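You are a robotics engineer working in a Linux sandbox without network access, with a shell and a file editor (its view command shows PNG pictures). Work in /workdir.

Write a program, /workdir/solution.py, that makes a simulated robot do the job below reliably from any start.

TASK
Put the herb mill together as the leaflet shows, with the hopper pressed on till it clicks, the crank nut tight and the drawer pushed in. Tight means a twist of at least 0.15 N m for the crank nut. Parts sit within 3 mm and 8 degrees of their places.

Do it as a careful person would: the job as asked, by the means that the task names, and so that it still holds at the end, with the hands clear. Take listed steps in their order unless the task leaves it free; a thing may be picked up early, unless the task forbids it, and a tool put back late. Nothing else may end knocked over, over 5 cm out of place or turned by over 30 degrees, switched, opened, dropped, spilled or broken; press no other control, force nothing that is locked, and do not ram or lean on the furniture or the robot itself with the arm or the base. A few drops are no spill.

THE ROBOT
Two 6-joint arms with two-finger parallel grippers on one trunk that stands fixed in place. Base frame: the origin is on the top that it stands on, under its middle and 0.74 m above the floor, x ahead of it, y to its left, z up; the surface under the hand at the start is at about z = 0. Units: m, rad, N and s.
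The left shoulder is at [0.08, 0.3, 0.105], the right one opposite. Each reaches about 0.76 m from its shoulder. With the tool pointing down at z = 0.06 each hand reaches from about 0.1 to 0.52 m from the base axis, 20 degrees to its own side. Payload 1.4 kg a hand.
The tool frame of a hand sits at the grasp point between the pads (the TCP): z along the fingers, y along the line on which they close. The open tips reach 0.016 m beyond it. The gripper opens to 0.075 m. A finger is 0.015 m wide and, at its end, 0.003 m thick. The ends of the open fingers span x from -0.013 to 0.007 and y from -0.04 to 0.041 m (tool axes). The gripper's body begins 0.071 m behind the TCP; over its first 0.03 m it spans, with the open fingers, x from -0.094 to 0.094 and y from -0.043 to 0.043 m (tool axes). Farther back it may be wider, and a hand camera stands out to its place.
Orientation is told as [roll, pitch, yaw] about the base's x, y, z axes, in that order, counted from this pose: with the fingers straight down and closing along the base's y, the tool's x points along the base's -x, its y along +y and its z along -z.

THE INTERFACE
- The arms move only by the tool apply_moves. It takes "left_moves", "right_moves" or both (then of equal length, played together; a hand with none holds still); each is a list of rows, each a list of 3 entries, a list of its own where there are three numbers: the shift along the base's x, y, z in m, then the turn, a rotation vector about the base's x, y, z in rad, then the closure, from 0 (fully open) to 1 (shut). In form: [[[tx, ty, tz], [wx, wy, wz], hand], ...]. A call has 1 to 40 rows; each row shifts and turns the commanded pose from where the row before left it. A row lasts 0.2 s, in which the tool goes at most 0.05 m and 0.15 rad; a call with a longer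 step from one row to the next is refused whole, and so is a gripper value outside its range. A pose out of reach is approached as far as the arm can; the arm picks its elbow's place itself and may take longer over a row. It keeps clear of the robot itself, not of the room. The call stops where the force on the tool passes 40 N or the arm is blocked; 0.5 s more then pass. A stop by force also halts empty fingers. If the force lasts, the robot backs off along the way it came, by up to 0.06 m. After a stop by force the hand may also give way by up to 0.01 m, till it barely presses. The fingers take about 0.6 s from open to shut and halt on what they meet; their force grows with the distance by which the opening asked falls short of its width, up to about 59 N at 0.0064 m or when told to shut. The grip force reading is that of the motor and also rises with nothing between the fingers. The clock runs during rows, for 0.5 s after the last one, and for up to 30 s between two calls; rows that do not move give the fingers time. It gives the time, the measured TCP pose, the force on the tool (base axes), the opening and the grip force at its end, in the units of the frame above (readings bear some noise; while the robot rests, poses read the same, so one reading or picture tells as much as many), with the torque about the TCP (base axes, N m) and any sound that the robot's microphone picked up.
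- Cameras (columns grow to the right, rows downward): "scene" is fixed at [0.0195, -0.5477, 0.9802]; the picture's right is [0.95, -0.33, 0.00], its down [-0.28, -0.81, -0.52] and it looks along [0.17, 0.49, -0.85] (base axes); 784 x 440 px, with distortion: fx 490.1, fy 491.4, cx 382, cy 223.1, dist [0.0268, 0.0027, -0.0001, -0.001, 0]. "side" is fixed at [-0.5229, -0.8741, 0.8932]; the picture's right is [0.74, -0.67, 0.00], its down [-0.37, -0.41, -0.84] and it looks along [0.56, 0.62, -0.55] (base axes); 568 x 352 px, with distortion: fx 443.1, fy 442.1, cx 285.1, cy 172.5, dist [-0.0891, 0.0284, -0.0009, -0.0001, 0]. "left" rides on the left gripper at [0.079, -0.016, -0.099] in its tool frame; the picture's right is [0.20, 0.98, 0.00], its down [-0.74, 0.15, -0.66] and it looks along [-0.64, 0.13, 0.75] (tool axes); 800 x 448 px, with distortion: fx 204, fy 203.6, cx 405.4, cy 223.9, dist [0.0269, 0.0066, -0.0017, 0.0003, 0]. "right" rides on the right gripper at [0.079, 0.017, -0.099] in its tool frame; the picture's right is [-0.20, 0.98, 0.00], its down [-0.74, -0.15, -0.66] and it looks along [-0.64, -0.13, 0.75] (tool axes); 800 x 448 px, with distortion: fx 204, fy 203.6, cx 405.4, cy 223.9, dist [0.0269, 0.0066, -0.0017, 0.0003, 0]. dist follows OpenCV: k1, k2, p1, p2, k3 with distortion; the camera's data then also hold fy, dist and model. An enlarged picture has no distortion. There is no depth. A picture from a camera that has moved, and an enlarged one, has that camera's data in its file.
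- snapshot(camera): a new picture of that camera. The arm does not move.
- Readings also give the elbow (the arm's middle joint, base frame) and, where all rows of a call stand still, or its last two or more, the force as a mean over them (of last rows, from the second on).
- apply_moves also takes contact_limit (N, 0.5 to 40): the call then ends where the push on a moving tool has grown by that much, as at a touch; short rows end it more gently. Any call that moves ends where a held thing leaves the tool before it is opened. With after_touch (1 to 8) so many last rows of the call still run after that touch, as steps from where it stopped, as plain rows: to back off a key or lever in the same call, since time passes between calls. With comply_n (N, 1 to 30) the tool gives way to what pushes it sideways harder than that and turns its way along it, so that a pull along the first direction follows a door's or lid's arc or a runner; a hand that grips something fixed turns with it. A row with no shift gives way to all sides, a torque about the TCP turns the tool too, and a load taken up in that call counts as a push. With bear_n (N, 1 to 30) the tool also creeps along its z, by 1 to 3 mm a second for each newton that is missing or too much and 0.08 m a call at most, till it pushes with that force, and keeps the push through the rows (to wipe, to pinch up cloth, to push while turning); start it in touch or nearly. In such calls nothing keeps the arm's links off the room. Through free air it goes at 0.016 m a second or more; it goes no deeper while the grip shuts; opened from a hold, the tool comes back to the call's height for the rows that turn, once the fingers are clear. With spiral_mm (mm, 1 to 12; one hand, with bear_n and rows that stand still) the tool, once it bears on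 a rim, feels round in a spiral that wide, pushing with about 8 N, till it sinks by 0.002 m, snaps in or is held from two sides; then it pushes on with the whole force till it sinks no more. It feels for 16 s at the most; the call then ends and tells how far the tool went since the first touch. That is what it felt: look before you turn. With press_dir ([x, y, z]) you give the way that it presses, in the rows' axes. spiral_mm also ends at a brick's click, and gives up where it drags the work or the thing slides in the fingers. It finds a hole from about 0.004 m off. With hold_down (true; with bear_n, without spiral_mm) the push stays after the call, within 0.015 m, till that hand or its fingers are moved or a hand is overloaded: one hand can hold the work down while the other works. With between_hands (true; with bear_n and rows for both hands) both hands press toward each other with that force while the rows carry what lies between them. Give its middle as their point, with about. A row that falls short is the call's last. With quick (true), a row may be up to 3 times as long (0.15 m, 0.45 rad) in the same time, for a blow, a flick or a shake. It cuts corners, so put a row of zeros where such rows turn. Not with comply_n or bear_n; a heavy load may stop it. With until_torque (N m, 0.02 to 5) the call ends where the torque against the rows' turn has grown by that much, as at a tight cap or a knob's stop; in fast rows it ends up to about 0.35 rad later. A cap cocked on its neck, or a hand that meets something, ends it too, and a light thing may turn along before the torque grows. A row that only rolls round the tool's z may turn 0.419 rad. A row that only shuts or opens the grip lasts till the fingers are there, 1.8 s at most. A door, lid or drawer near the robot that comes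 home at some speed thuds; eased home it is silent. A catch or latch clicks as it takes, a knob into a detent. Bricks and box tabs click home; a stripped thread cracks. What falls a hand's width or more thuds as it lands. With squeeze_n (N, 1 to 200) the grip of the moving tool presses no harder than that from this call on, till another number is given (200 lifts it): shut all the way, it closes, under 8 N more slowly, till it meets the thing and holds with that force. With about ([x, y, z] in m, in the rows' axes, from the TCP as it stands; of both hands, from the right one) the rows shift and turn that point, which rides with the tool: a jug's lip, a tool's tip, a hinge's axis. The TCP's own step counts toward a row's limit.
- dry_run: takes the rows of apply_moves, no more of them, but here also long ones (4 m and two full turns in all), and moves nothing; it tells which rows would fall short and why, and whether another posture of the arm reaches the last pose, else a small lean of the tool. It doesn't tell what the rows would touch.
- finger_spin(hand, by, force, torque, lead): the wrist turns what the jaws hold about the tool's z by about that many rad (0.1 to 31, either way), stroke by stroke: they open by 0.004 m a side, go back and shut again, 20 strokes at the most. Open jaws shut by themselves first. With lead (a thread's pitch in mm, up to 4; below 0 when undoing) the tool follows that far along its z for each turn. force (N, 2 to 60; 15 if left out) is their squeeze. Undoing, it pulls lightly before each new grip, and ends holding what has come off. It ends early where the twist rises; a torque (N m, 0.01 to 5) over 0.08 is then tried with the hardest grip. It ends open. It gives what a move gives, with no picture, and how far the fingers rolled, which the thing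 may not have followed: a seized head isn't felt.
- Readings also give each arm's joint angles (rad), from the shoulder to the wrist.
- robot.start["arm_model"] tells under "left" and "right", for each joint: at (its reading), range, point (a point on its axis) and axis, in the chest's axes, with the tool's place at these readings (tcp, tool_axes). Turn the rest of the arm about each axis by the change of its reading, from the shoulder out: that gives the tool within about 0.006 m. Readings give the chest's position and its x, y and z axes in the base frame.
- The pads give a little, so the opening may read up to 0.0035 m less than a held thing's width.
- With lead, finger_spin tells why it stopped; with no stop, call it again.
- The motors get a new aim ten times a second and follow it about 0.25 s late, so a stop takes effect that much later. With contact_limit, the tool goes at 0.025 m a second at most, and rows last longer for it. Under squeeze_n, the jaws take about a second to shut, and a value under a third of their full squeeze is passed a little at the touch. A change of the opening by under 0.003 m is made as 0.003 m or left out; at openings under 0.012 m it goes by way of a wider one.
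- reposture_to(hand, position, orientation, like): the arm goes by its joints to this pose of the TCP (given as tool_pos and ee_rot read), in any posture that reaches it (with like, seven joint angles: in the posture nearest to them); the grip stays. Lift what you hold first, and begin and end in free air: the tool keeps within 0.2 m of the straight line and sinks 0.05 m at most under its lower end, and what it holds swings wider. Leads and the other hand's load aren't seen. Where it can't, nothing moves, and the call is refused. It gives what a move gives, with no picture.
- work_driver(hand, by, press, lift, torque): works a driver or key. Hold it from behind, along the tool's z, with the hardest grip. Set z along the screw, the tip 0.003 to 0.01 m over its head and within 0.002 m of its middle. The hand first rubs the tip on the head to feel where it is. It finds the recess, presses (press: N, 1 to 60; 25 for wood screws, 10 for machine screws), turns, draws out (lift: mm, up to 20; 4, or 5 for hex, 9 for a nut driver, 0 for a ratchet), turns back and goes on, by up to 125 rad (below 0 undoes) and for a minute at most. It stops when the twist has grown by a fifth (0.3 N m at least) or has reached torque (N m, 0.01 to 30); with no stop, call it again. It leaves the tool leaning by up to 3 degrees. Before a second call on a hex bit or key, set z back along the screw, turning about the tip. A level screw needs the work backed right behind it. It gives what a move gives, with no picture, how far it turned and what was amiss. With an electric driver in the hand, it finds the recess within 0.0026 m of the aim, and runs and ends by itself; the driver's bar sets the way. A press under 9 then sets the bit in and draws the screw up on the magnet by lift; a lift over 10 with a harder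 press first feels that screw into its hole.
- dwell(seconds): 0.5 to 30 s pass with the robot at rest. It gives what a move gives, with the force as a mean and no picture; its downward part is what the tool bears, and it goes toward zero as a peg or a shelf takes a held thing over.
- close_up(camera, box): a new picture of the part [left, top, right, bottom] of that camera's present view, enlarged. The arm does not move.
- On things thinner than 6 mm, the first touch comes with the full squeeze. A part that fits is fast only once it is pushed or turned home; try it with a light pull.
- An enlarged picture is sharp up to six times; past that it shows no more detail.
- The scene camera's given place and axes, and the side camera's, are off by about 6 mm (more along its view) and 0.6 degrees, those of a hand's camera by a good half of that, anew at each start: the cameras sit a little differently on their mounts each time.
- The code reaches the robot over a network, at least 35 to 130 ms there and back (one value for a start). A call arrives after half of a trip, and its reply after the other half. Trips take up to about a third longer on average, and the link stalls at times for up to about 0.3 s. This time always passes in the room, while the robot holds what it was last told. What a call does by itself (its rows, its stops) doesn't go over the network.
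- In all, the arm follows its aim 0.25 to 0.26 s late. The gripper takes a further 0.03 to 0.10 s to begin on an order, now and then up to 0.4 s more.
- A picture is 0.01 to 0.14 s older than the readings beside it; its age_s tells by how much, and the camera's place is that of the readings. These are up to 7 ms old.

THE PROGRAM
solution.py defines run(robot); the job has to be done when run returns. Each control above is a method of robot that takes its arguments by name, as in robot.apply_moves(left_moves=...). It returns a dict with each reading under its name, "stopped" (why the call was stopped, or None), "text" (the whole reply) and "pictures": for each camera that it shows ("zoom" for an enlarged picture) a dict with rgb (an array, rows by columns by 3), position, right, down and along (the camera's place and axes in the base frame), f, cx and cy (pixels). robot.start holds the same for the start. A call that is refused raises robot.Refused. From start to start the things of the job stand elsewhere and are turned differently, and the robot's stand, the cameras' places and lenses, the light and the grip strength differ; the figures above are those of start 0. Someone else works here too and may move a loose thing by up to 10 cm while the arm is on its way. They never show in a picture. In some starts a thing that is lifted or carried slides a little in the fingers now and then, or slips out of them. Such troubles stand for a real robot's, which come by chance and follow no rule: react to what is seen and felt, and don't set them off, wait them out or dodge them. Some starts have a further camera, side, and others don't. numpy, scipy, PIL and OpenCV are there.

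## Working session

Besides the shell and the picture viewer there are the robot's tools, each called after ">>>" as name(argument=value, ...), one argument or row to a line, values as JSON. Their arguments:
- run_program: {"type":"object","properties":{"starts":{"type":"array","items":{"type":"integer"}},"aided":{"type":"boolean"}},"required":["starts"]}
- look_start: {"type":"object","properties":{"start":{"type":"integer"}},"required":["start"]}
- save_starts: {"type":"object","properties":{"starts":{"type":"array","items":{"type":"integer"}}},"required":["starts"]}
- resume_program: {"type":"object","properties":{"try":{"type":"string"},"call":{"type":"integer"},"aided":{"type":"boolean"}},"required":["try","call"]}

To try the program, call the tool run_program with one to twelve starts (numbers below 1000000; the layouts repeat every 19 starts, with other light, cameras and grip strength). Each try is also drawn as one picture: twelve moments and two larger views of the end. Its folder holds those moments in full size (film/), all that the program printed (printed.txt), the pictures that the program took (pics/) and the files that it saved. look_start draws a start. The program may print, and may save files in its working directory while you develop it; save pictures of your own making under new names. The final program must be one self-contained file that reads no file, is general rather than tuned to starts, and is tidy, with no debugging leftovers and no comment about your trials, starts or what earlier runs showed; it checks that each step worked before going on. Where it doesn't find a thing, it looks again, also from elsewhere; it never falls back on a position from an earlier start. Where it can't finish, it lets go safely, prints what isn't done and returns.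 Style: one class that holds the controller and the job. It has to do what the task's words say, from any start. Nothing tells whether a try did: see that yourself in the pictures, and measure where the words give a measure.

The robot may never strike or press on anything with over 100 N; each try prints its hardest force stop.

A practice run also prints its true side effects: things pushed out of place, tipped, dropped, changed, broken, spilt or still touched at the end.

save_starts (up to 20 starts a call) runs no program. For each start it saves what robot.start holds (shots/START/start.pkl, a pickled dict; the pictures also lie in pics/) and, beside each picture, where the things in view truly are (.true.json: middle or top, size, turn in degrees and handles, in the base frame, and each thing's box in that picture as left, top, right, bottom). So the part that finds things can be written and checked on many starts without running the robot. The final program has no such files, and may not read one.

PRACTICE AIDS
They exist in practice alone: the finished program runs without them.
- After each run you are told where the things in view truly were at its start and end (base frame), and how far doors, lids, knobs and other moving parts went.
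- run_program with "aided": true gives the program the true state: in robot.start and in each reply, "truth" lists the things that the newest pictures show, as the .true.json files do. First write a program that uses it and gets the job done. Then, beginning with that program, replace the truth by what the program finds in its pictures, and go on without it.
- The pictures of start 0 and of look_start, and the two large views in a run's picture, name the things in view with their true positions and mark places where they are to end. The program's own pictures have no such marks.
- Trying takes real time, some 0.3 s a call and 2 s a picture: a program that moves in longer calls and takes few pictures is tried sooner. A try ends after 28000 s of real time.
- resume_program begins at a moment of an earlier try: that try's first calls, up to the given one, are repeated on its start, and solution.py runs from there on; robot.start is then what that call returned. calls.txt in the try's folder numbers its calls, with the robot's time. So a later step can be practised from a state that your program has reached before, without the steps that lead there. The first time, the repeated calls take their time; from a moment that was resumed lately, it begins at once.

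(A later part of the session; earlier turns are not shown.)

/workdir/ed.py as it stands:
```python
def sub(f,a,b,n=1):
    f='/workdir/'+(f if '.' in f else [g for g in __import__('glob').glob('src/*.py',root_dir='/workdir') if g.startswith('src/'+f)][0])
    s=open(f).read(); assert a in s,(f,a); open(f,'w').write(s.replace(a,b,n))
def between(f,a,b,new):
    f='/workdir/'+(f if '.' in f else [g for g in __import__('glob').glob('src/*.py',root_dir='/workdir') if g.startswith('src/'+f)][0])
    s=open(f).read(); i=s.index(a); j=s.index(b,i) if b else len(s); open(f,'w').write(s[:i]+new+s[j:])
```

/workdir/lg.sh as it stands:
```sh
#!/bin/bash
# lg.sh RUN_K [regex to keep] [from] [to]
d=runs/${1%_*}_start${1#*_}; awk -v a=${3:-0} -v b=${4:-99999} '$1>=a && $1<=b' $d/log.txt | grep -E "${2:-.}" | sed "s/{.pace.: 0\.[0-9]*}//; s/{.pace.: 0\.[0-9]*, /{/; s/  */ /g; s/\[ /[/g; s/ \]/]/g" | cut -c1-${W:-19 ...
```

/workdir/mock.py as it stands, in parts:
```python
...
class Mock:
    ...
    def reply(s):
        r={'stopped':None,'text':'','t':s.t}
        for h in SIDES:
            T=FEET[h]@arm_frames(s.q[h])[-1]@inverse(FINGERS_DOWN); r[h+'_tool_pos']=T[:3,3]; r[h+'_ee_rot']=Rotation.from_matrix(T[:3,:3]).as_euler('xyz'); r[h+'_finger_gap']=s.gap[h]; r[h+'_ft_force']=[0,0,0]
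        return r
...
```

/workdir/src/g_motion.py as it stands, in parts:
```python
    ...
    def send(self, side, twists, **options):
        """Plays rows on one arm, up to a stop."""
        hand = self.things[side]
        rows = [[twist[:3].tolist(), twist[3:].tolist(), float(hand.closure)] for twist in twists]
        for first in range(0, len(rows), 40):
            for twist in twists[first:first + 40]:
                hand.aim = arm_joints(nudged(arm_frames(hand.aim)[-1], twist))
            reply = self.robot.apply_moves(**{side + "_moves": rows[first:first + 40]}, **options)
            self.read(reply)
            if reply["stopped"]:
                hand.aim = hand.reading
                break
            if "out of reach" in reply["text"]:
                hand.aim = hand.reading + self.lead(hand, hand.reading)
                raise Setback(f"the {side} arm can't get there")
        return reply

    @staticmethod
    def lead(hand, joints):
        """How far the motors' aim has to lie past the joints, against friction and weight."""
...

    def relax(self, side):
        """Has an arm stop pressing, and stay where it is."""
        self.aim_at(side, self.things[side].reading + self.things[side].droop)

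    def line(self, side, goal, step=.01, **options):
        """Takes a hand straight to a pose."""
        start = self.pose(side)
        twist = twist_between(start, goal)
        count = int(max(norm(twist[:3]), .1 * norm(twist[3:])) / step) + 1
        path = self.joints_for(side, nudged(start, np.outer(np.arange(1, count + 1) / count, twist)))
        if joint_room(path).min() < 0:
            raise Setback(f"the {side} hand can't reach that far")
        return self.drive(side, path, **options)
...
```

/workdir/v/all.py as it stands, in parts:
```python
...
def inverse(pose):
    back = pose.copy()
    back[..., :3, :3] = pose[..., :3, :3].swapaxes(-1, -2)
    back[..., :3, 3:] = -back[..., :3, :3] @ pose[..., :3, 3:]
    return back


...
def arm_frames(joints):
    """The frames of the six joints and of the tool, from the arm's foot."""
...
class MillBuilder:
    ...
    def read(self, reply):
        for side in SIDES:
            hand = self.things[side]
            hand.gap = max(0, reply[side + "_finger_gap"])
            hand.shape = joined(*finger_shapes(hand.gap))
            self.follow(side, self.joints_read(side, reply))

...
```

>>> run_program(
  starts=[0],
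)

```text
start 0: the program ran to its end; ended at 26 s after 22 calls; force stops 0; side effects: none; picture: runs/044_start0/film.png
truly, at the start (base frame, m): mill base middle [0.356, -0.025, 0.035], turned -60.0 degrees; ring burr middle [0.2, 0.041, 0.012], turned -126.0 degrees; burr spindle middle [0.13, 0.167, 0.056], turned 5.0 degrees; bearing bush middle [0.327, -0.212, 0.018], turned -63.0 degrees; hopper lid middle [0.378, -0.376, 0.019], turned 75.0 degrees; mill crank middle [0.145, -0.132, 0.017], turned 58.0 degrees; mill drawer middle [0.37, 0.364, 0.027], turned 150.0 degrees; mill hopper middle [0.253, 0.221, 0.038], turned -71.0 degrees; crank nut middle [0.293, -0.415, 0.015], turned -161.0 degrees; parts board middle [0.316, 0.277, 0.009], turned -90.0 degrees; parts board middle [0.318, -0.303, 0.004], turned -90.0 degrees; leaflet middle [0.578, -0.012, 0.133], turned -90.0 degrees
truly, at the end (base frame, m): mill base middle [0.356, -0.025, 0.035], turned -60.0 degrees; ring burr middle [0.2, 0.041, 0.012], turned -126.0 degrees; burr spindle middle [0.13, 0.167, 0.056], turned 5.0 degrees; bearing bush middle [0.327, -0.212, 0.018], turned -63.0 degrees; hopper lid middle [0.378, -0.376, 0.019], turned 75.0 degrees; mill crank middle [0.145, -0.132, 0.017], turned 58.0 degrees; mill drawer middle [0.37, 0.364, 0.027], turned 150.0 degrees; mill hopper middle [0.253, 0.221, 0.038], turned -71.0 degrees; crank nut middle [0.293, -0.415, 0.015], turned -161.0 degrees; parts board middle [0.318, -0.303, 0.004], turned -90.0 degrees; parts board middle [0.316, 0.277, 0.009], turned -90.0 degrees; leaflet middle [0.578, -0.012, 0.133], turned -90.0 degrees
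014] ["left joints allow a turn about the tool's z of: [2.094, -2.094]"]
back t 9.8 [0.395, 0.2944, 0.1198] [-0.014, -0.092, 0.004] [0.009, 0.326, 0.0, 1.454, 1.271, 1.557, 0.012] ["left joints allow a turn about the tool's z of: [2.094, -2.094]"]
repost t 10.6 [0.3951, 0.2946, 0.1198] [-0.014, -0.092, 0.004] [0.009, 0.326, 0.0, 1.452, 1.271, 1.557, 0.01] []
moved t 11.9 [0.3256, 0.2953, 0.1417] [-0.014, -0.117, 0.004] [0.009, 0.035, 0.0, 1.71, 1.279, 1.559, 0.01] ["left joints allow a turn about the tool's z of: [2.094, -2.094]"]
back t 13.3 [0.3945, 0.2949, 0.1186] [-0.014, -0.091, 0.004] [0.007, 0.325, 0.0, 1.459, 1.265, 1.559, 0.01] ["left joints allow a turn about the tool's z of: [2.094, -2.094]"]
moved t 14.7 [0.3243, 0.2955, 0.1419] [-0.014, -0.117, 0.003] [0.009, 0.031, 0.0, 1.712, 1.281, 1.559, 0.01] ["left joints allow a turn about the tool's z of: [2.094, -2.094]"]
repost [0.32, 0.3, 0.14] [0, -0.1, 0] t 15.4 [0.3242, 0.2955, 0.1418] [-0.014, -0.117, 0.003] [0.007, 0.031, 0.0, 1.714, 1.281, 1.559, 0.01] []
still t 16.8 [0.3241, 0.2956, 0.1417] [-0.014, -0.115, 0.003] [0.007, 0.031, 0.0, 1.714, 1.281, 1.559, 0.01] ["left joints allow a turn about the tool's z of: [2.094, -2.094]"]
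repost [0.325, 0.3, 0.14] [0, -0.1, 0] t 17.6 [0.3244, 0.2955, 0.1411] [-0.014, -0.113, 0.003] [0.007, 0.035, 0.0, 1.712, 1.281, 1.559, 0.01] []
still t 19.0 [0.3244, 0.2956, 0.141] [-0.014, -0.113, 0.003] [0.007, 0.035, 0.0, 1.712, 1.281, 1.559, 0.01] ["left joints allow a turn about the tool's z of: [2.094, -2.094]"]
repost [0.32, 0.3, 0.14] [0, -0.13, 0] t 19.8 [0.3209, 0.2957, 0.1382] [-0.014, -0.105, 0.003] [0.007, 0.03, 0.0, 1.73, 1.278, 1.559, 0.01] []
still t 21.1 [0.3209, 0.2958, 0.1385] [-0.014, -0.105, 0.005] [0.007, 0.028, 0.0, 1.73, 1.278, 1.559, 0.01] ["left joints allow a turn about the tool's z of: [2.094, -2.094]"]
repost [0.3, 0.3, 0.3] [0, -0.9, 0] t 22.3 [0.2942, 0.2966, 0.2982] [-0.024, -0.886, 0.014] [0.005, -0.567, 0.0, 1.709, 1.114, 1.562, 0.012] []
still t 23.6 [0.2956, 0.2971, 0.2972] [-0.023, -0.882, 0.014] [0.003, -0.562, 0.0, 1.709, 1.112, 1.562, 0.012] ["left joints allow a turn about the tool's z of: [2.269, -2.269]"]
repost [0.3, 0.3, 0.3] [0, -0.9, 0.02] t 24.4 [0.2956, 0.2984, 0.2972] [-0.009, -0.882, 0.013] [0.009, -0.562, 0.0, 1.709, 1.112, 1.578, 0.012] []
still t 25.8 [0.2957, 0.2993, 0.2973] [-0.004, -0.881, 0.012] [0.009, -0.562, 0.0, 1.709, 1.112, 1.583, 0.014] ["left joints allow a turn about the tool's z of: [2.269, -2.094]"]
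```

```bash
cd /workdir && head -9 runs/044_start0/printed.txt | cut -c1-150
```

```text
start t 0.0 [0.3977, 0.2926, 0.113] [-0.017, 0.01, 0.007] [0.01, 0.438, 0.0, 1.339, 1.375, 1.553, 0.017] []
moved t 1.4 [0.322, 0.2929, 0.1352] [-0.018, -0.002, 0.007] [0.012, 0.127, 0.0, 1.649, 1.363, 1.553, 0.019] ["left joints allow a turn about the tool'
back t 2.8 [0.3935, 0.2928, 0.1141] [-0.018, 0.009, 0.007] [0.01, 0.419, 0.0, 1.361, 1.368, 1.553, 0.017] ["left joints allow a turn about the tool's 
repost t 3.5 [0.3942, 0.2923, 0.1145] [-0.017, 0.005, 0.007] [0.012, 0.419, 0.0, 1.358, 1.368, 1.553, 0.017] []
moved t 4.9 [0.3214, 0.2927, 0.1344] [-0.017, 0.0, 0.005] [0.014, 0.126, 0.0, 1.655, 1.361, 1.553, 0.019] ["left joints allow a turn about the tool's 
back t 6.3 [0.3944, 0.2925, 0.1123] [-0.018, 0.011, 0.007] [0.012, 0.424, 0.0, 1.36, 1.368, 1.553, 0.017] ["left joints allow a turn about the tool's 
repost t 7.1 [0.3963, 0.2939, 0.1156] [-0.016, -0.058, 0.004] [0.009, 0.365, 0.0, 1.421, 1.297, 1.557, 0.014] []
moved t 8.4 [0.3256, 0.2946, 0.1425] [-0.016, -0.115, 0.004] [0.01, 0.037, 0.0, 1.705, 1.285, 1.557, 0.014] ["left joints allow a turn about the tool'
back t 9.8 [0.395, 0.2944, 0.1198] [-0.014, -0.092, 0.004] [0.009, 0.326, 0.0, 1.454, 1.271, 1.557, 0.012] ["left joints allow a turn about the tool's
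```

```bash
cd /workdir && python3 - <<'E'
from ed import *
between('g','''            if reply["stopped"]:
                hand.aim = hand.reading''','''        return reply

    @staticmethod''','''            hand.adrift |= bool(reply["stopped"]) or "out of reach" in reply["text"]
            if reply["stopped"]:
                break
''')
sub('g','''    @staticmethod
    def lead(''','''    def relax(self, side):
        """Sets the motors' aim to where an arm stands, by an absolute order: it stops pressing, and the aim is known."""
        hand = self.things[side]
        hand.aim = np.clip(hand.reading + hand.droop, *JOINT_RANGE)
        pose = FEET[side] @ arm_frames(hand.aim)[-1] @ inverse(FINGERS_DOWN)
        with suppress(self.robot.Refused):
            angles = Rotation.from_matrix(pose[:3, :3]).as_euler("xyz")
            self.read(self.robot.reposture_to(hand=side, position=pose[:3, 3].tolist(), orientation=angles.tolist()))
            hand.adrift = False

    @staticmethod
    def lead(''')
E
grep -n "def relax" -A4 src/g_motion.py; cat ed.py; for k in 39 40 41 43 52; do echo "== $k"; W=170 ./lg.sh 043_$k 'SETB' | head -12; done; W=200 ./lg.sh 043_39 . 223 230
```

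```text
24:    def relax(self, side):
25-        """Sets the motors' aim to where an arm stands, by an absolute order: it stops pressing, and the aim is known."""
26-        hand = self.things[side]
27-        hand.aim = np.clip(hand.reading + hand.droop, *JOINT_RANGE)
28-        pose = FEET[side] @ arm_frames(hand.aim)[-1] @ inverse(FINGERS_DOWN)
--
71:    def relax(self, side):
72-        """Has an arm stop pressing, and stay where it is."""
73-        self.aim_at(side, self.things[side].reading + self.things[side].droop)
74-
75-    def line(self, side, goal, step=.01, **options):
def sub(f,a,b,n=1):
    f='/workdir/'+(f if '.' in f else [g for g in __import__('glob').glob('src/*.py',root_dir='/workdir') if g.startswith('src/'+f)][0])
    s=open(f).read(); assert a in s,(f,a); open(f,'w').write(s.replace(a,b,n))
def between(f,a,b,new):
    f='/workdir/'+(f if '.' in f else [g for g in __import__('glob').glob('src/*.py',root_dir='/workdir') if g.startswith('src/'+f)][0])
    s=open(f).read(); i=s.index(a); j=s.index(b,i) if b else len(s); open(f,'w').write(s[:i]+new+s[j:])
== 39
 224 312.7 SETBACK press_hopper Setback("the hopper isn't where it was") ['press_hopper', 'reach_to']
 396 512.0 SETBACK fit crank Setback("something is in the left arm's way") ['fit', 'insert', 'bring', 'face', 'face', 'take_vantage', 'drive', 'drive']
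== 40
 192 263.2 SETBACK fit spindle Setback("the spindle won't go in") ['fit', 'insert', 'pass_gate']
 220 312.0 SETBACK fit spindle Setback("the spindle isn't well in the hand") ['fit', 'pick', 'check_hold']
 657 786.7 SETBACK tighten_nut Setback("something is in the right arm's way") ['tighten_nut', 'reach_to', 'travel', 'drive', 'drive']
 679 831.1 SETBACK tighten_nut Setback("something is in the right arm's way") ['tighten_nut', 'reach_to', 'travel', 'drive', 'drive']
 701 875.3 SETBACK tighten_nut Setback("something is in the right arm's way") ['tighten_nut', 'reach_to', 'travel', 'drive', 'drive']
 727 923.5 SETBACK tighten_nut Setback("something is in the right arm's way") ['tighten_nut', 'reach_to', 'travel', 'drive', 'drive']
 747 966.4 SETBACK tighten_nut Setback("something is in the right arm's way") ['tighten_nut', 'reach_to', 'travel', 'drive', 'drive']
 769 1010.8 SETBACK tighten_nut Setback("something is in the right arm's way") ['tighten_nut', 'reach_to', 'travel', 'drive', 'drive']
== 41
 138 220.2 SETBACK fit ring Setback("the ring won't go in") ['fit', 'insert', 'pass_gate']
 164 279.3 SETBACK fit ring Setback('the left arm was stopped in row 7 (left hand): the held thing left the tool; the commanded pose is now the measured one') ['fit', 'pi
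 359 510.3 SETBACK press_hopper Setback("the hopper doesn't click") ['press_hopper']
 460 657.0 SETBACK fit lid Setback('the left arm was stopped in row 7 (left hand): the held thing left the tool; the commanded pose is now the measured one') ['fit', 'pic
 679 913.8 SETBACK tighten_nut Setback("something is in the right arm's way") ['tighten_nut', 'reach_to', 'travel', 'drive', 'drive']
 704 966.5 SETBACK tighten_nut Setback("something is in the right arm's way") ['tighten_nut', 'reach_to', 'travel', 'drive', 'drive']
 726 1016.9 SETBACK tighten_nut Setback("something is in the right arm's way") ['tighten_nut', 'reach_to', 'travel', 'drive', 'drive']
 749 1069.2 SETBACK tighten_nut Setback("something is in the right arm's way") ['tighten_nut', 'reach_to', 'settle', 'line', 'drive', 'drive']
 773 1121.8 SETBACK tighten_nut Setback("something is in the right arm's way") ['tighten_nut', 'reach_to', 'settle', 'line', 'drive', 'drive']
 797 1175.6 SETBACK tighten_nut Setback("something is in the right arm's way") ['tighten_nut', 'reach_to', 'settle', 'line', 'drive', 'drive']
== 43
 121 194.2 SETBACK fit ring Setback("the left arm can't get there") ['fit', 'insert', 'let_go', 'fingers', 'fingers', 'send']
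 203 375.9 SETBACK fit ring Setback("something is in the left arm's way") ['fit', 'find_parts', 'search', 'scan', 'take_vantage', 'drive', 'drive']
 327 700.0 SETBACK fit ring Setback("something is in the left arm's way") ['fit', 'find_parts', 'search', 'identify', 'identify', 'face', 'face', 'take_vantage', 'drive',
 334 713.5 SETBACK fit ring Setback("something is in the left arm's way") ['fit', 'find_parts', 'rise', 'drive', 'drive']
 347 747.9 SETBACK fit ring Setback("something is in the left arm's way") ['fit', 'find_parts', 'search', 'identify', 'identify', 'face', 'face', 'take_vantage', 'drive',
== 52
 226 325.1 SETBACK fit hopper Setback("the left arm can't get there") ['fit', 'insert', 'let_go', 'fingers', 'fingers', 'send']
 250 389.6 SETBACK fit hopper Setback("something is in the left arm's way") ['fit', 'find_parts', 'search', 'identify', 'identify', 'face', 'face', 'take_vantage', 'drive
 285 459.6 SETBACK fit hopper Setback("something is in the left arm's way") ['fit', 'find_parts', 'search', 'identify', 'identify', 'face', 'face', 'take_vantage', 'drive
 321 531.2 SETBACK fit hopper Setback("something is in the left arm's way") ['fit', 'find_parts', 'search', 'scan', 'take_vantage', 'drive', 'drive']
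 359 610.7 SETBACK fit hopper Setback("something is in the left arm's way") ['fit', 'find_parts', 'search', 'scan', 'take_vantage', 'drive', 'drive']
 384 661.1 SETBACK fit hopper Setback("something is in the left arm's way") ['fit', 'find_parts', 'search', 'identify', 'identify', 'face', 'face', 'take_vantage', 'drive
 223 312.7 drive left by [-177.6 -40. -25.3] to [318.3 -78.3 168.2] err [1.1 1.3 2.5 0.7 -0.8 6.4] dq [2.4 -1.6 -8.2 10.4 -3.8 -1.6] F [3.3 -4.6 2.3] Mz -0.07 
 224 312.7 match left hopper score 0.27 sur 7 n 296 d [-2.7 -1.5 0.9 -5.2 17.2 -2.4] sd [2.4 2.3 3.3 8.3 6.8 20.9] px/mm 4.2
 224 312.7 SETBACK press_hopper Setback("the hopper isn't where it was") ['press_hopper', 'reach_to']
 224 312.7 FREE left None gap 18.2
 225 314.2 drive left by [-0. 0. 20.] to [319.8 -77.4 191.3] err [-0. 0.2 3. -6.8 -4.3 -0.6] dq [0.4 -5.9 -0.4 -1.8 0.6 0.7] F [0.2 0.7 -2.] Mz -0.03 
 225 314.2 FREE right None gap 12.5
 226 318.2 drive left by [-59.8 376.5 59.8] to [260. 299.2 254.1] err [-0.4 0.2 1.5 -1.2 -7.3 -5.] dq [6. -4.5 -2. -0.8 7.6 8.] F [1.4 -1.6 2.2] Mz 0.05 
 227 322.0 drive right by [165.3 115.8 -107.1] to [416.9 -186. 157.1] err [1.3 0.4 1.7 -0.7 -14.1 2.2] dq [1.8 -4.9 4.9 -12.7 4.2 -3.9] F [-0.2 -1. 1.9] Mz -0.07 
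 228 322.0 match right base score 0.54 sur 1 n 104 d [0.6 0.4 -0.4 -1.6 -3.5 0.5] sd [3. 2.8 2.1 4.9 7.2 20.9] px/mm 2.7
 229 325.7 drive left by [94.4 -278.2 -105.8] to [353.8 21.2 149.4] err [0.4 -0.5 -0.9 2.9 -8.2 -2.1] dq [-3.2 -2.1 5.2 -8.1 -6.9 1.1] F [-5.4 3.5 -2.2] Mz -0.04 
 230 325.7 match left base score 0.44 sur 3 n 160 d [0. -0.4 -2.3 -0.1 -3.2 1.1] sd [3.1 2.5 2.8 5.7 7.1 8.8] px/mm 2.1
 230 325.7 STEP press_hopper
```

```bash
cd /workdir && cat src/c_vision*; cat ov.py; python3 ov.py 043_39 3 520 224,232,234 2>&1 | tail -1
```

```text
# ---------------------------------------------------------------- pictures

def make_view(picture):
    rgb = np.asarray(picture["rgb"])
    pose = pose_from(picture["position"], np.transpose([picture[key] for key in ("right", "down", "along")]))
    return Record(rgb=rgb, image=np.sqrt(rgb.astype(np.float32) + 4) * 16, pose=pose, size=np.array(rgb.shape[1::-1]),
                  focal=np.array([picture["f"], picture.get("fy", picture["f"])]), dist=picture.get("dist"),
                  centre=np.array([picture["cx"], picture["cy"]]), layers={})


def through_lens(view, local):
    """Pixels of points in the camera's frame."""
    depth = np.maximum(local[..., Z], 1e-3)
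    x, y = local[..., X] / depth, local[..., Y] / depth
    if view.dist is not None:
        k1, k2, p1, p2, k3 = view.dist
        r2 = x * x + y * y
        capped = np.minimum(r2, 6)
        gain = 1 + capped * (k1 + capped * (k2 + capped * k3)) + 2 * (p1 * y + p2 * x)
        x, y = x * gain + p2 * r2, y * gain + p1 * r2
    return np.stack([x * view.focal[0] + view.centre[0], y * view.focal[1] + view.centre[1]], -1)


def pixels(view, points):
    return through_lens(view, moved(inverse(view.pose), points))


def in_picture(view, uv, margin=3):
    return ((uv > margin) & (uv < view.size - 1 - margin)).all(-1)


def sample(image, uv):
    uv = np.clip(uv, -9, 9999).astype(np.float32)
    return cv2.remap(image, uv[..., 0], uv[..., 1], cv2.INTER_LINEAR, borderMode=cv2.BORDER_REPLICATE)


def blurred(view, sigma):
    if sigma not in view.layers:
        view.layers[sigma] = cv2.GaussianBlur(view.image, (0, 0), sigma)
    return view.layers[sigma]


def likeness(colours, paint):
    """How well colours fit a paint, from 0 to 1."""
    red, green, blue = np.moveaxis(2 * np.log(colours), -1, 0)
    redness, blueness, limits = red - green, red + blue - 2 * green, PAINTS[paint]
    within = np.minimum(np.minimum(redness - limits[..., 0], limits[..., 1] - redness),
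                        np.minimum(blueness - limits[..., 2], limits[..., 3] - blueness))
    return np.clip(.5 + within / .08, 0, 1)


def evidence(view, level):
    """Where edges of eight directions and each paint lie near, at 2 ** level pixels to the cell."""
    if ("cells", level) not in view.layers:
        if level == 1:
            image = cv2.resize(blurred(view, .7), None, fx=.5, fy=.5, interpolation=cv2.INTER_AREA)
            gx, gy = (cv2.Sobel(image, -1, *order) / 4 for order in ((1, 0), (0, 1)))
            xx, yy, xy = (gx * gx).sum(2), (gy * gy).sum(2), (gx * gy).sum(2)
            strength = np.clip((np.sqrt(np.hypot(xx - yy, 2 * xy)) - 4) / 14, 0, 1)
            doubled = np.arctan2(2 * xy, xx - yy)
            cells = [strength * np.clip(np.cos(doubled - i * np.float32(PI / 4)) * 2.5 - 1.3, 0, 1) for i in range(8)]
            cells += [likeness(image, paint) for paint in range(len(PAINTS))]
        else:
            evidence(view, level - 1)
            cells = [np.ascontiguousarray(cv2.dilate(cell, np.ones((2, 2)), anchor=(0, 0))[::2, ::2])
                     for cell in view.layers["cells", level - 1]]
        view.layers["cells", level] = cells
    if ("near", level) not in view.layers:
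        view.layers["near", level] = np.array([
            (cv2.blur(cv2.dilate(cell, np.ones((3, 3))), (3, 3)) * 2 + cv2.GaussianBlur(cell, (3, 3), 0)) / 2.6
            for cell in view.layers["cells", level]])
    return view.layers["near", level]


def cast(eye, targets, faces):
    """For the ray through each target, the first face it meets and how near: 1 at the target, 0 for none."""
    a, b, c = (faces - eye).astype(np.float32).swapaxes(0, 1)
    planes = np.cross(b, c), np.cross(c, a), np.cross(a, b)
    volume = (planes[0] * a).sum(1, keepdims=True)
    volume[np.abs(volume) < 1e-13] = np.inf
    u, v, w = ((targets - eye).astype(np.float32) @ (plane / volume).T for plane in planes)
    nearness = (u + v + w) * (np.minimum(np.minimum(u, v), w) >= 0)
    first = nearness.argmax(1)
    return first, nearness[np.arange(len(first)), first]


def outline(shape, eye):
    """Points and tangents of the shape's edges and of its outline as seen from the eye."""
    points, tangents = [shape.points], [shape.tangents]
    for pose, (r0, z0, r1, z1, count) in shape.cones:
        x, y, z = moved(inverse(pose), eye)
        cosine = (r0 + (r1 - r0) * (z - z0) / (z1 - z0)) / (np.hypot(x, y) + 1e-9)
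        for side in (1, -1) if abs(cosine) < .98 else ():
            angle = np.arctan2(y, x) + side * np.arccos(cosine)
            a, b = moved(pose, [(r * np.cos(angle), r * np.sin(angle), h) for r, h in ((r0, z0), (r1, z1))])
            points.append(a + np.outer((np.arange(count) + .5) / count, b - a))
            tangents.append(np.tile(unit(b - a), (count, 1)))
    return np.concatenate(points), np.concatenate(tangents)


def visible_marks(view, shape, pose, cover, most):
    """The shape's edge points that the view should show past the cover, with the paints on their two sides."""
    eye = moved(inverse(pose), view.pose[:3, 3])
    points, tangents = outline(shape, eye)
    local = moved(inverse(view.pose) @ pose, points)
    keep = in_picture(view, through_lens(view, local)) & (local[:, Z] > .02)
    keep = np.flatnonzero(keep & (np.abs((unit(points - eye) * tangents).sum(1)) < .95))
    count, keep = len(keep), keep[thinned(len(keep), 2 * most)]
    if not count:
        return None
    points, tangents = points[keep], tangents[keep]
    away = norm(points - eye, axis=1)
    faces = np.concatenate([shape.faces, moved(inverse(pose), cover.reshape(-1, 3)).reshape(-1, 3, 3)])
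    clear = cast(eye, points, faces)[1] * (1 - .0012 / away) < 1
    if clear.sum() < 12:
        return None
    points, tangents, away = points[clear], tangents[clear], away[clear]
    scale = view.focal[0] / np.median(local[keep, Z])
    aside = max(.0007, 2 / scale)
    across = unit(np.cross(tangents, points - eye)) * aside
    sides = []
    for side in (-1, 1):
        face, nearness = cast(eye, points + side * across, shape.faces)
        sides.append(np.where(nearness > .8, shape.paints[face], ANY))
    return Record(points=points, tangents=tangents, sides=np.array(sides), scale=scale, aside=aside * scale,
                  count=count * clear.mean())


def projected_marks(view, marks, pose):
    """The marks' pixels and normals, and how far they move along these for a twist of the pose."""
    points = moved(pose, marks.points)
    uv, *stepped = pixels(view, points + np.vstack([np.zeros(3), np.eye(3) * 1e-6])[:, None])
    slopes = (np.stack(stepped, -1) - uv[..., None]) / 1e-6
    along = unit(np.einsum("nij,nj->ni", slopes, marks.tangents @ pose[:3, :3].T))
    normals = along[:, ::-1] * [1, -1]
    pull = np.einsum("ni,nij->nj", normals, slopes)
    return uv, normals, np.c_[pull, np.cross(points - pose[:3, 3], pull)]


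def find_edges(view, marks, uv, normals, reach):
    """The offset along each normal to the likeliest edge within about reach pixels, and its quality."""
    step = max(.5, reach / 6)
    offsets = np.arange(-20, 21) * step
    image = blurred(view, .7 if step < 1 else 1.2 if step < 2.5 else 2.5)
    line = uv[:, None] + offsets[:, None] * normals[:, None]
    along = normals[:, None, ::-1] * [-1, 1] * np.clip(1.5 * step, 1.5, 4)
    profile = sum(sample(image, line + k * along) for k in (-1, 0, 1)) / 3
    span = 2 if step < .8 else 1
    contrast = norm(np.roll(profile, -span, 1) - np.roll(profile, span, 1), axis=2)
    quality = contrast ** 2 / (contrast ** 2 + 81) * (.8 + .2 * contrast / (contrast[:, 3:-3].max(1, keepdims=True) + 1e-6))
    quality *= (contrast >= np.roll(contrast, 1, 1)) & (contrast > np.roll(contrast, -1, 1))
    aside = int(np.clip(round(marks.aside / step), 2, 8))
    for side, paints in zip((-1, 1), marks.sides):
        quality *= .35 + .65 * np.roll(likeness(profile, paints[:, None]), -side * aside, 1)
    best = (quality * np.exp(-.5 * (offsets / reach) ** 2))[:, 5:-5].argmax(1) + 5
    rows = np.arange(len(best))
    a, b, c = (contrast[rows, best + k] for k in (-1, 0, 1))
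    fraction = np.clip(.5 * (a - c) / np.minimum(a - 2 * b + c, -1e-6), -.5, .5)
    return offsets[best] + step * fraction, quality[rows, best] * in_picture(view, uv)


def rough_poses(view, marks, pose, covariance, rng):
    """The few best poses of a coarse-to-fine random search within the covariance, and their blur in pixels."""
    _, normals, slopes = projected_marks(view, marks, pose)
    root = np.linalg.cholesky(covariance)
    _, widths, axes = np.linalg.svd(slopes @ root / np.sqrt(len(slopes)), full_matrices=False)
    if widths[0] < 2:
        return [pose], 2 * widths[0]
    top = next(level for level in range(1, 7) if np.prod(np.maximum(1, 3 * widths / 2 ** level)) < 2500 or level == 6)
    few = thinned(len(normals), 70)
    direction = np.round(np.arctan2(normals[few, 1], normals[few, 0]) / PI * 8).astype(int) % 8
    channels = np.vstack([direction, 8 + marks.sides[:, few]])
    to_twist = (root @ axes.T * (widths > .5)).T

    def rate(guesses, level):
        cells = evidence(view, level)
        uv = through_lens(view, moved(inverse(view.pose) @ nudged(pose, guesses @ to_twist), marks.points[few]))
        column, row = (np.clip((uv[..., k] + .5) / 2 ** level, 0, cells.shape[2 - k] - 1).astype(int) for k in (0, 1))
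        edge, left, right = (cells[channel, row, column] for channel in channels)
        return ((.2 + edge) * (.3 + left) * (.3 + right)).mean(-1) / 2 - .003 * (guesses ** 2).sum(-1)

    def distinct(guesses, rating, apart, count):
        chosen = []
        for _ in range(count):
            chosen.append(guesses[rating.argmax()])
            rating = np.where(norm((guesses - chosen[-1]) * widths, axis=1) < apart, -np.inf, rating)
            if rating.max() < rate(chosen[0][None], level)[0] * .7:
                break
        return np.array(chosen)

    level = top
    guesses = rng.normal(size=(int(np.clip(3 * np.prod(np.maximum(1, 3 * widths / 2 ** top)), 200, 4000)), 6))
    guesses *= np.clip(widths / 2 ** top, .3, 1.2) * (widths > .5)
    guesses[0] = 0
    seeds = distinct(guesses, rate(guesses, top), 1.5 * 2 ** top, 10)
    for level in np.repeat(range(top, 0, -1), 2):
        steps = rng.normal(size=(len(seeds), 50, 6)) * np.minimum(.5, .45 * 2 ** level / (widths + 1e-9)) * (widths > .5)
        steps[:, 0] = 0
        rating = rate(seeds[:, None] + steps, level)
        seeds, rating = seeds + steps[np.arange(len(seeds)), rating.argmax(1)], rating.max(1)
    return nudged(pose, distinct(seeds, rating, 4, 3) @ to_twist), 5


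def refine(view, marks, pose, prior, covariance, reaches):
    """Draws the marks onto the picture's edges, held by the prior pose and its covariance."""
    stiffness = np.linalg.inv(covariance)
    for reach in reaches:
        uv, normals, slopes = projected_marks(view, marks, pose)
        errors, quality = find_edges(view, marks, uv, normals, reach)
        weights = quality / (reach ** 2 + (1.5 * errors) ** 2) * min(1, 150 / len(errors))
        information = slopes.T @ (slopes * weights[:, None])
        pull = slopes.T @ (weights * errors) + stiffness @ twist_between(pose, prior)
        pose = nudged(pose, np.linalg.solve(information + stiffness, pull))
    twist = twist_between(prior, pose)
    return Record(pose=pose, information=information, marks=marks, surprise=twist @ stiffness @ twist,
                  score=np.mean(quality * np.exp(-.5 * (errors / reaches[-1]) ** 2)))


def match(view, shape, pose, covariance, cover, rng):
    """The best fit of a shape near a pose, or None where the view doesn't show it.

    The fit's covariance is the given one, widened by what the model's own errors allow.
    """
    marks = visible_marks(view, shape, pose, cover, 160)
    if marks is None:
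        return None
    points = moved(pose, marks.points)
    middle = points.mean(0)
    ray, vague = middle - view.pose[:3, 3], .00012 + .2 / marks.scale
    share = vague / np.sqrt(points.var(0).sum())
    carry = lever(pose[:3, 3] - middle)
    covariance = covariance + carry @ block_diag(np.eye(3) * vague ** 2 + np.outer(ray, ray) * share ** 2,
                                                 np.eye(3) * share ** 2) @ carry.T
    fine = max(1, .00022 * marks.scale)
    starts, blur = rough_poses(view, marks, pose, covariance, rng)
    reaches = np.geomspace(max(blur, 2 * fine), 1.3 * fine, 4)
    fit = max((refine(view, marks, start, pose, covariance, reaches) for start in starts), key=merit)
    marks = visible_marks(view, shape, fit.pose, cover, 260)
    if marks is None:
        return None
    fit = refine(view, marks, fit.pose, pose, covariance, fine * np.array([2.5, 1.8, 1.3, 1, 1]))
    fit.covariance = covariance
    return fit


def merit(fit):
    return -1 if fit is None else fit.score - .003 * fit.surprise



def support(fit):
    """How much of the picture's edges a fit explains, less those that it claims in vain."""
    return -np.inf if fit is None else (merit(fit) - .2) * fit.marks.count


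def heading_support(view, key, poses, cover):
    """How well the edges of a key, such as a lug or a square shank, show at each of the poses."""
    ratings = np.zeros(len(poses))
    for i, pose in enumerate(poses):
        if marks := visible_marks(view, key, pose, cover, 100):
            reach = max(1.5, .0004 * marks.scale)
            errors, quality = find_edges(view, marks, *projected_marks(view, marks, pose)[:2], reach)
            ratings[i] = (np.mean(quality * np.exp(-.5 * (errors / reach) ** 2)) - .2) * marks.count
    return ratings
import sys,cv2,numpy as np,glob,os
# usage: ov.py RUN_startK cols width first [last | more...]   overlays by call number
if os.path.exists('v/a.png'): os.remove('v/a.png')
d='runs/'+sys.argv[1].replace('_','_start'); cols=int(sys.argv[2]); w=int(sys.argv[3]); fs=sorted(glob.glob(d+'/ov/*.jpg')); sel=[]
for a in sys.argv[4:]:
    lo,hi=(a.split('-')*2)[:2]; sel+=[f for f in fs if int(lo)<=int(os.path.basename(f)[:4])<=int(hi)]
ims=[cv2.resize(cv2.imread(f),(w,int(w*.56)),interpolation=cv2.INTER_AREA) for f in sel]
while len(ims)%cols: ims.append(ims[0]*0)
cv2.imwrite('v/a.png',np.vstack([np.hstack(ims[i:i+cols]) for i in range(0,len(ims),cols)]))
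ValueError: invalid literal for int() with base 10: '224,232,234'
```

```bash
cd /workdir && python3 ov.py 043_39 2 700 224 233-237; W=200 ./lg.sh 043_39 match 231 240
```

```text
 234 334.5 match left hopper score 0.29 sur 10 n 284 d [-1.1 -1.2 1. -6.3 20.1 0.4] sd [2.5 2.4 3.3 8.3 6.8 21.2] px/mm 4.2
 236 337.2 match left hopper score 0.43 sur 16 n 260 d [-1.3 0.5 0.1 -3.1 20.5 2.7] sd [1.6 1.5 2.1 5.7 4.7 20.8] px/mm 4.7
 238 338.8 match left hopper score 0.45 sur 14 n 242 d [-1.3 0.2 -0.1 -4.7 17.9 2.2] sd [1.3 1.2 1.6 4.6 3.9 20.7] px/mm 4.9
```

View /workdir/v/a.png

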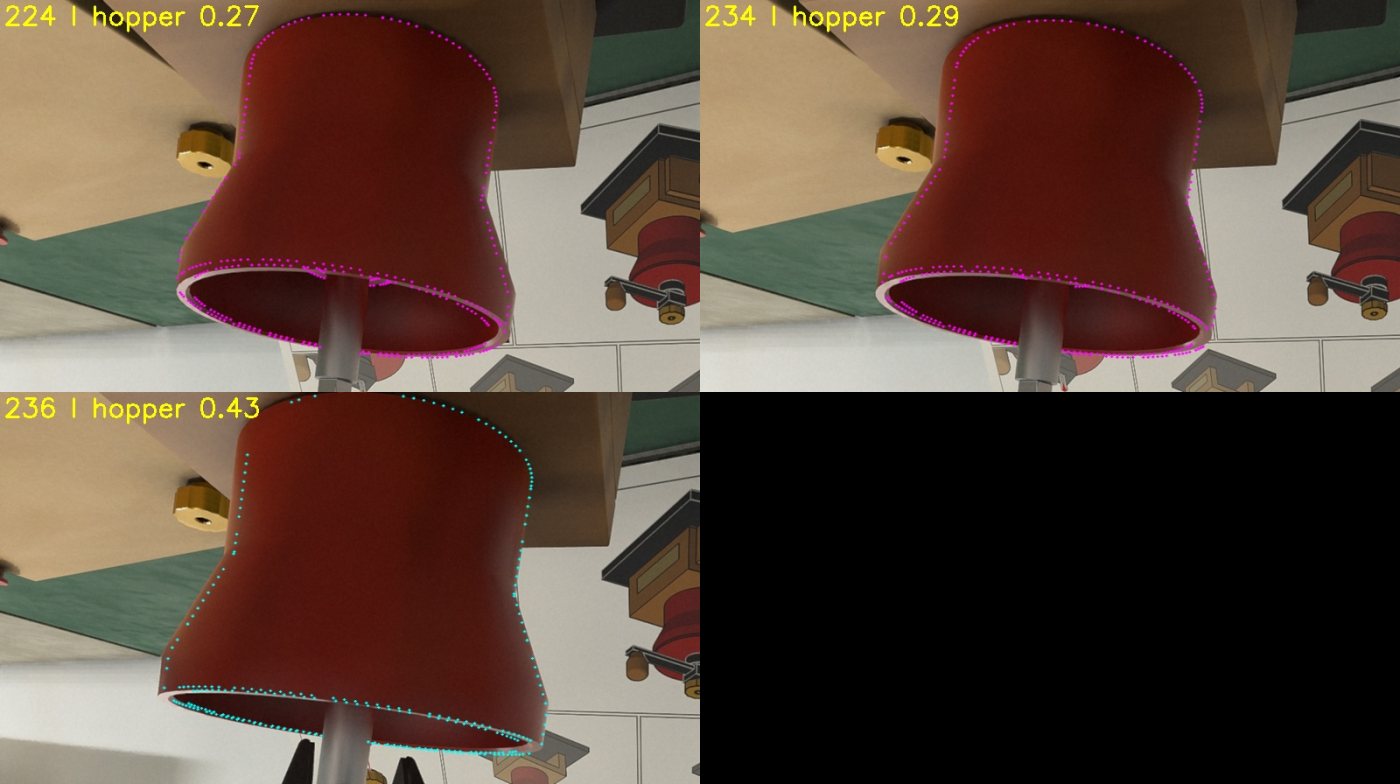

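```bash
cd /workdir && W=200 ./lg.sh 043_40 'WATCH|HELD|PLAN|SETB|fingers' 125 222 | cut -c1-175; echo; W=200 ./lg.sh 043_41 'WATCH|HELD|PLAN|SETB|fingers' 70 200 | cut -c1-150
```

```text
 132 207.6 fingers left 0.0 -> 11.2 N 56.1
 134 209.7 HELD spindle True gap 11.2 [-10.3 2.9 2.4] tilt 1/1 yaw -0/156.0
 137 216.2 HELD spindle True gap 11.2 [-9.7 2.8 0.7] tilt 1/2 yaw -38/118.0
 141 222.3 WATCH spindle h 45.0 -> 53.3 aside 2.5 off [-2. 0.7 8.3 9.6 11.9 6.3] sd [0.6 0.4 0.8 5.1 6.5 37.9] gap 11.2 
 144 224.3 WATCH spindle h 36.0 -> 36.0 aside 1.3 off [-0.8 -1. 0. 1.5 1.7 -0.5] sd [0.5 0.4 0.6 4.7 5.8 37.8] gap 11.2 
 147 225.7 WATCH spindle h 27.0 -> 26.5 aside 1.5 off [-0.9 -1.1 -0.5 -3.3 -6.6 -1.1] sd [0.5 0.4 0.6 5.2 6.3 37.7] gap 11.2 
 150 227.4 WATCH spindle h 24.0 -> 26.5 aside 1.7 off [0.2 -1.4 2.5 -7.6 -13.1 -0.5] sd [0.5 0.4 0.6 5.1 6.1 37.6] gap 11.2 
 153 229.0 WATCH spindle h 15.0 -> 26.1 aside 2.0 off [0.6 -1.5 11.1 -10.1 -17.4 0.1] sd [0.5 0.4 0.6 5.1 6.1 37.6] gap 11.2 
 156 235.4 WATCH spindle h 14.0 -> 25.8 aside 7.0 off [4.1 -4.7 11.8 -25.5 -27. 2.8] sd [0.5 0.4 0.6 5.3 6.3 37.7] gap 11.2 
 159 237.1 WATCH spindle h 24.0 -> 26.4 aside 6.4 off [4. -4.6 2.4 -15.5 -12.9 2.4] sd [0.5 0.4 0.6 5.2 6.2 37.8] gap 11.2 
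 162 238.5 WATCH spindle h 24.0 -> 26.4 aside 6.6 off [4.1 -4.6 2.4 -15.3 -13.6 1.9] sd [0.5 0.4 0.6 5.1 6.2 37.9] gap 11.2 
 165 239.9 WATCH spindle h 24.0 -> 26.5 aside 6.6 off [4.1 -4.5 2.4 -15.6 -14.7 1.8] sd [0.5 0.4 0.6 5.1 6.2 38.] gap 11.2 
 168 241.3 WATCH spindle h 24.0 -> 26.5 aside 6.6 off [4.2 -4.5 2.5 -14.7 -14.9 1.7] sd [0.5 0.4 0.5 5.1 6.2 38.1] gap 11.2 
 171 242.9 WATCH spindle h 15.0 -> 26.0 aside 6.9 off [4.4 -4.5 11. -21.4 -26.1 2.1] sd [0.5 0.4 0.6 5.2 6.3 38.2] gap 11.2 
 174 249.3 WATCH spindle h 14.0 -> 25.8 aside 7.4 off [4.6 -4.4 11.7 -23. -41.3 1.8] sd [0.5 0.4 0.6 5.4 6.5 38.4] gap 11.2 
 177 250.9 WATCH spindle h 24.0 -> 26.3 aside 6.8 off [4.4 -4.3 2.3 -18.6 -26.4 -0.2] sd [0.5 0.4 0.6 5.2 6.2 38.5] gap 11.2 
 180 252.3 WATCH spindle h 24.0 -> 26.3 aside 6.7 off [4.5 -4.3 2.3 -15.2 -21.9 -3.2] sd [0.5 0.4 0.6 5.1 6.1 38.6] gap 11.2 
 183 253.7 WATCH spindle h 24.0 -> 26.5 aside 6.6 off [4.4 -4.3 2.5 -13.9 -20. -3.3] sd [0.5 0.4 0.6 5.1 6.1 38.7] gap 11.2 
 186 255.0 WATCH spindle h 24.0 -> 26.3 aside 6.8 off [4.5 -4.4 2.3 -16.6 -17.8 -2.1] sd [0.5 0.4 0.6 5.1 6.1 38.8] gap 11.2 
 189 256.8 WATCH spindle h 15.0 -> 26.2 aside 6.9 off [4.6 -4.3 11.2 -21.5 -24.9 -2.2] sd [0.5 0.4 0.6 5.3 6.3 38.9] gap 11.2 
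 192 263.2 WATCH spindle h 14.0 -> 25.7 aside 7.3 off [4.9 -4.3 11.7 -18.8 -37.5 0.5] sd [0.5 0.4 0.6 5.4 6.5 39.1] gap 11.2 
 192 263.2 SETBACK fit spindle Setback("the spindle won't go in") ['fit', 'insert', 'pass_gate']
 195 269.5 HELD spindle True gap 11.2 [-13.8 2.1 3.] tilt 1/5 yaw 1/156.0
 198 273.4 fingers left 20.6 -> 21.1 N 0.0
 201 276.8 fingers left 30.1 -> 30.2 N 0.0
 210 297.3 PLAN spindle skew 0 err [-53.9 -1.9 38.3] tilt 12/92 yaw 92/89.0 ('left', 'tilt 24', None) 0s
 211 298.7 fingers left 29.6 -> 30.2 N 0.0
 219 309.8 fingers left 0.0 -> 0.0 N 40.8
 220 312.0 HELD spindle False gap 0.0 [-54.7 -1.8 67.5] tilt 12/92 yaw 93/89.0
 220 312.0 SETBACK fit spindle Setback("the spindle isn't well in the hand") ['fit', 'pick', 'check_hold']
 221 313.2 fingers left 9.0 -> 9.9 N 0.1

 75 157.0 fingers left 0.0 -> 47.0 N 60.1
 77 159.0 HELD ring True gap 47.0 [5.1 -2. 0.2] tilt 1/0 yaw 35/-145.0
 80 173.2 HELD ring True gap 46.6 [6. -3. 0.3] tilt 1/1 yaw -179/-6.0
 84 176.2 WATCH ring h 23.5 -> 25.3 aside 3.0 off [-2.3 1. 1.8 23. 5.7 0.9] sd [0.2 0.2 0.2 4.8 4.6 6.8] gap 46.6 
 87 178.3 WATCH ring h 14.5 -> 11.9 aside 3.8 off [-2.7 2.2 -2.6 -0.6 15.6 1.9] sd [0.2 0.2 0.2 4.4 3.9 5.4] gap 46.6 
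 90 180.0 WATCH ring h 14.5 -> 12.3 aside 2.9 off [-1.8 2.1 -2.2 -2.3 8.9 -0.2] sd [0.2 0.2 0.2 4.7 4.1 5.] gap 46.6 
 93 181.7 WATCH ring h 14.5 -> 12.2 aside 2.8 off [-1.8 1.9 -2.3 5.5 7. -2.9] sd [0.2 0.2 0.2 4.6 4. 4.7] gap 46.6 
 96 183.3 WATCH ring h 14.5 -> 12.3 aside 2.4 off [-2.1 0.3 -2.2 -1.4 9.4 -1.2] sd [0.2 0.2 0.2 4.6 4. 4.7] gap 46.6 
 99 184.7 WATCH ring h 5.5 -> 11.7 aside 2.6 off [1.9 1.6 6.2 7.7 -8.3 -0.3] sd [0.2 0.2 0.2 4.6 4. 4.8] gap 46.6 
 102 191.2 WATCH ring h 4.5 -> 11.9 aside 2.6 off [1.9 1.5 7.4 -0.1 -11.8 -1.4] sd [0.2 0.2 0.2 4.5 3.9 4.7] gap 46.6 
 105 192.8 WATCH ring h 14.5 -> 11.9 aside 1.9 off [1.3 1.2 -2.6 3.3 -5. 3.5] sd [0.2 0.2 0.2 4.5 3.9 4.8] gap 46.6 
 108 194.5 WATCH ring h 14.5 -> 12.9 aside 1.8 off [-1.6 -0.1 -1.5 -2.4 6.1 1.3] sd [0.2 0.2 0.2 4.5 3.9 4.8] gap 46.6 
 111 196.0 WATCH ring h 14.5 -> 13.8 aside 0.9 off [-0.8 0.2 -0.7 0.5 4. -2.7] sd [0.2 0.2 0.2 4. 3.4 4.3] gap 46.6 
 114 197.4 WATCH ring h 14.5 -> 14.3 aside 0.8 off [-0.7 -0.1 -0.2 0.1 3.5 -4.5] sd [0.2 0.2 0.2 3.9 3.3 4.] gap 46.6 
 117 199.1 WATCH ring h 5.5 -> 11.7 aside 3.7 off [3. -1.4 6.2 6.6 -16.1 3.] sd [0.2 0.2 0.2 4.5 3.8 4.5] gap 46.6 
 120 205.6 WATCH ring h 4.5 -> 11.6 aside 5.5 off [3.9 -3.2 7.1 -7.8 -20.4 -1.9] sd [0.2 0.2 0.2 4.5 3.9 4.7] gap 46.6 
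 123 207.2 WATCH ring h 14.5 -> 12.1 aside 2.8 off [2.3 -1.5 -2.4 0.7 -3.5 0.6] sd [0.2 0.2 0.2 4.5 3.9 4.8] gap 46.6 
 126 208.8 WATCH ring h 14.5 -> 12.3 aside 1.6 off [1.4 -0.3 -2.2 -2.9 5.1 -5.2] sd [0.2 0.2 0.2 4.5 3.9 4.7] gap 46.6 
 129 210.5 WATCH ring h 14.5 -> 13.0 aside 1.4 off [-1.2 0.4 -1.5 4.1 7.5 2.] sd [0.2 0.2 0.2 4.5 3.9 4.7] gap 46.6 
 132 212.2 WATCH ring h 14.5 -> 13.0 aside 0.6 off [-0.2 -0.5 -1.5 2.2 3.4 -0.3] sd [0.2 0.2 0.2 4. 3.4 4.2] gap 46.6 
 135 213.7 WATCH ring h 5.5 -> 12.0 aside 2.1 off [1.8 0. 6.5 -2.1 -11.7 -4.4] sd [0.2 0.2 0.2 4.5 3.8 4.5] gap 46.6 
 138 220.2 WATCH ring h 4.5 -> 12.1 aside 3.0 off [2.4 0.9 7.5 3.5 -17.2 -5.5] sd [0.2 0.2 0.2 4.5 3.9 4.7] gap 46.6 
 138 220.2 SETBACK fit ring Setback("the ring won't go in") ['fit', 'insert', 'pass_gate']
 142 232.1 HELD ring True gap 46.6 [2.6 1.8 1.5] tilt 2/3 yaw -90/83.0
 145 235.8 fingers left 56.0 -> 56.5 N 0.0
 153 255.3 PLAN ring skew 0 err [2. 1.5 1.5] tilt 1/0 yaw 84/84.0 ('left', 'tilt 23', None) 0s
 154 256.9 fingers left 65.0 -> 64.6 N 0.0
 163 276.8 fingers left 0.0 -> 47.0 N 59.9
 164 279.3 SETBACK fit ring Setback('the left arm was stopped in row 7 (left hand): the held thing left the tool; the commanded pose is now the measur
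 165 280.5 fingers left 9.0 -> 10.0 N 0.1
 186 330.9 PLAN ring skew 0 err [3.2 1.5 0.3] tilt 0/0 yaw 77/78.0 ('left', 'tilt 22', None) 0s
 187 332.8 fingers left 65.0 -> 64.6 N 0.0
 195 342.0 fingers left 0.0 -> 47.0 N 60.5
 197 344.0 HELD ring True gap 47.0 [2.7 -1.1 0.2] tilt 1/1 yaw 77/78.0
 199 351.4 HELD ring True gap 46.8 [5.4 -2.9 -0.1] tilt 1/1 yaw -176/-174.0
```

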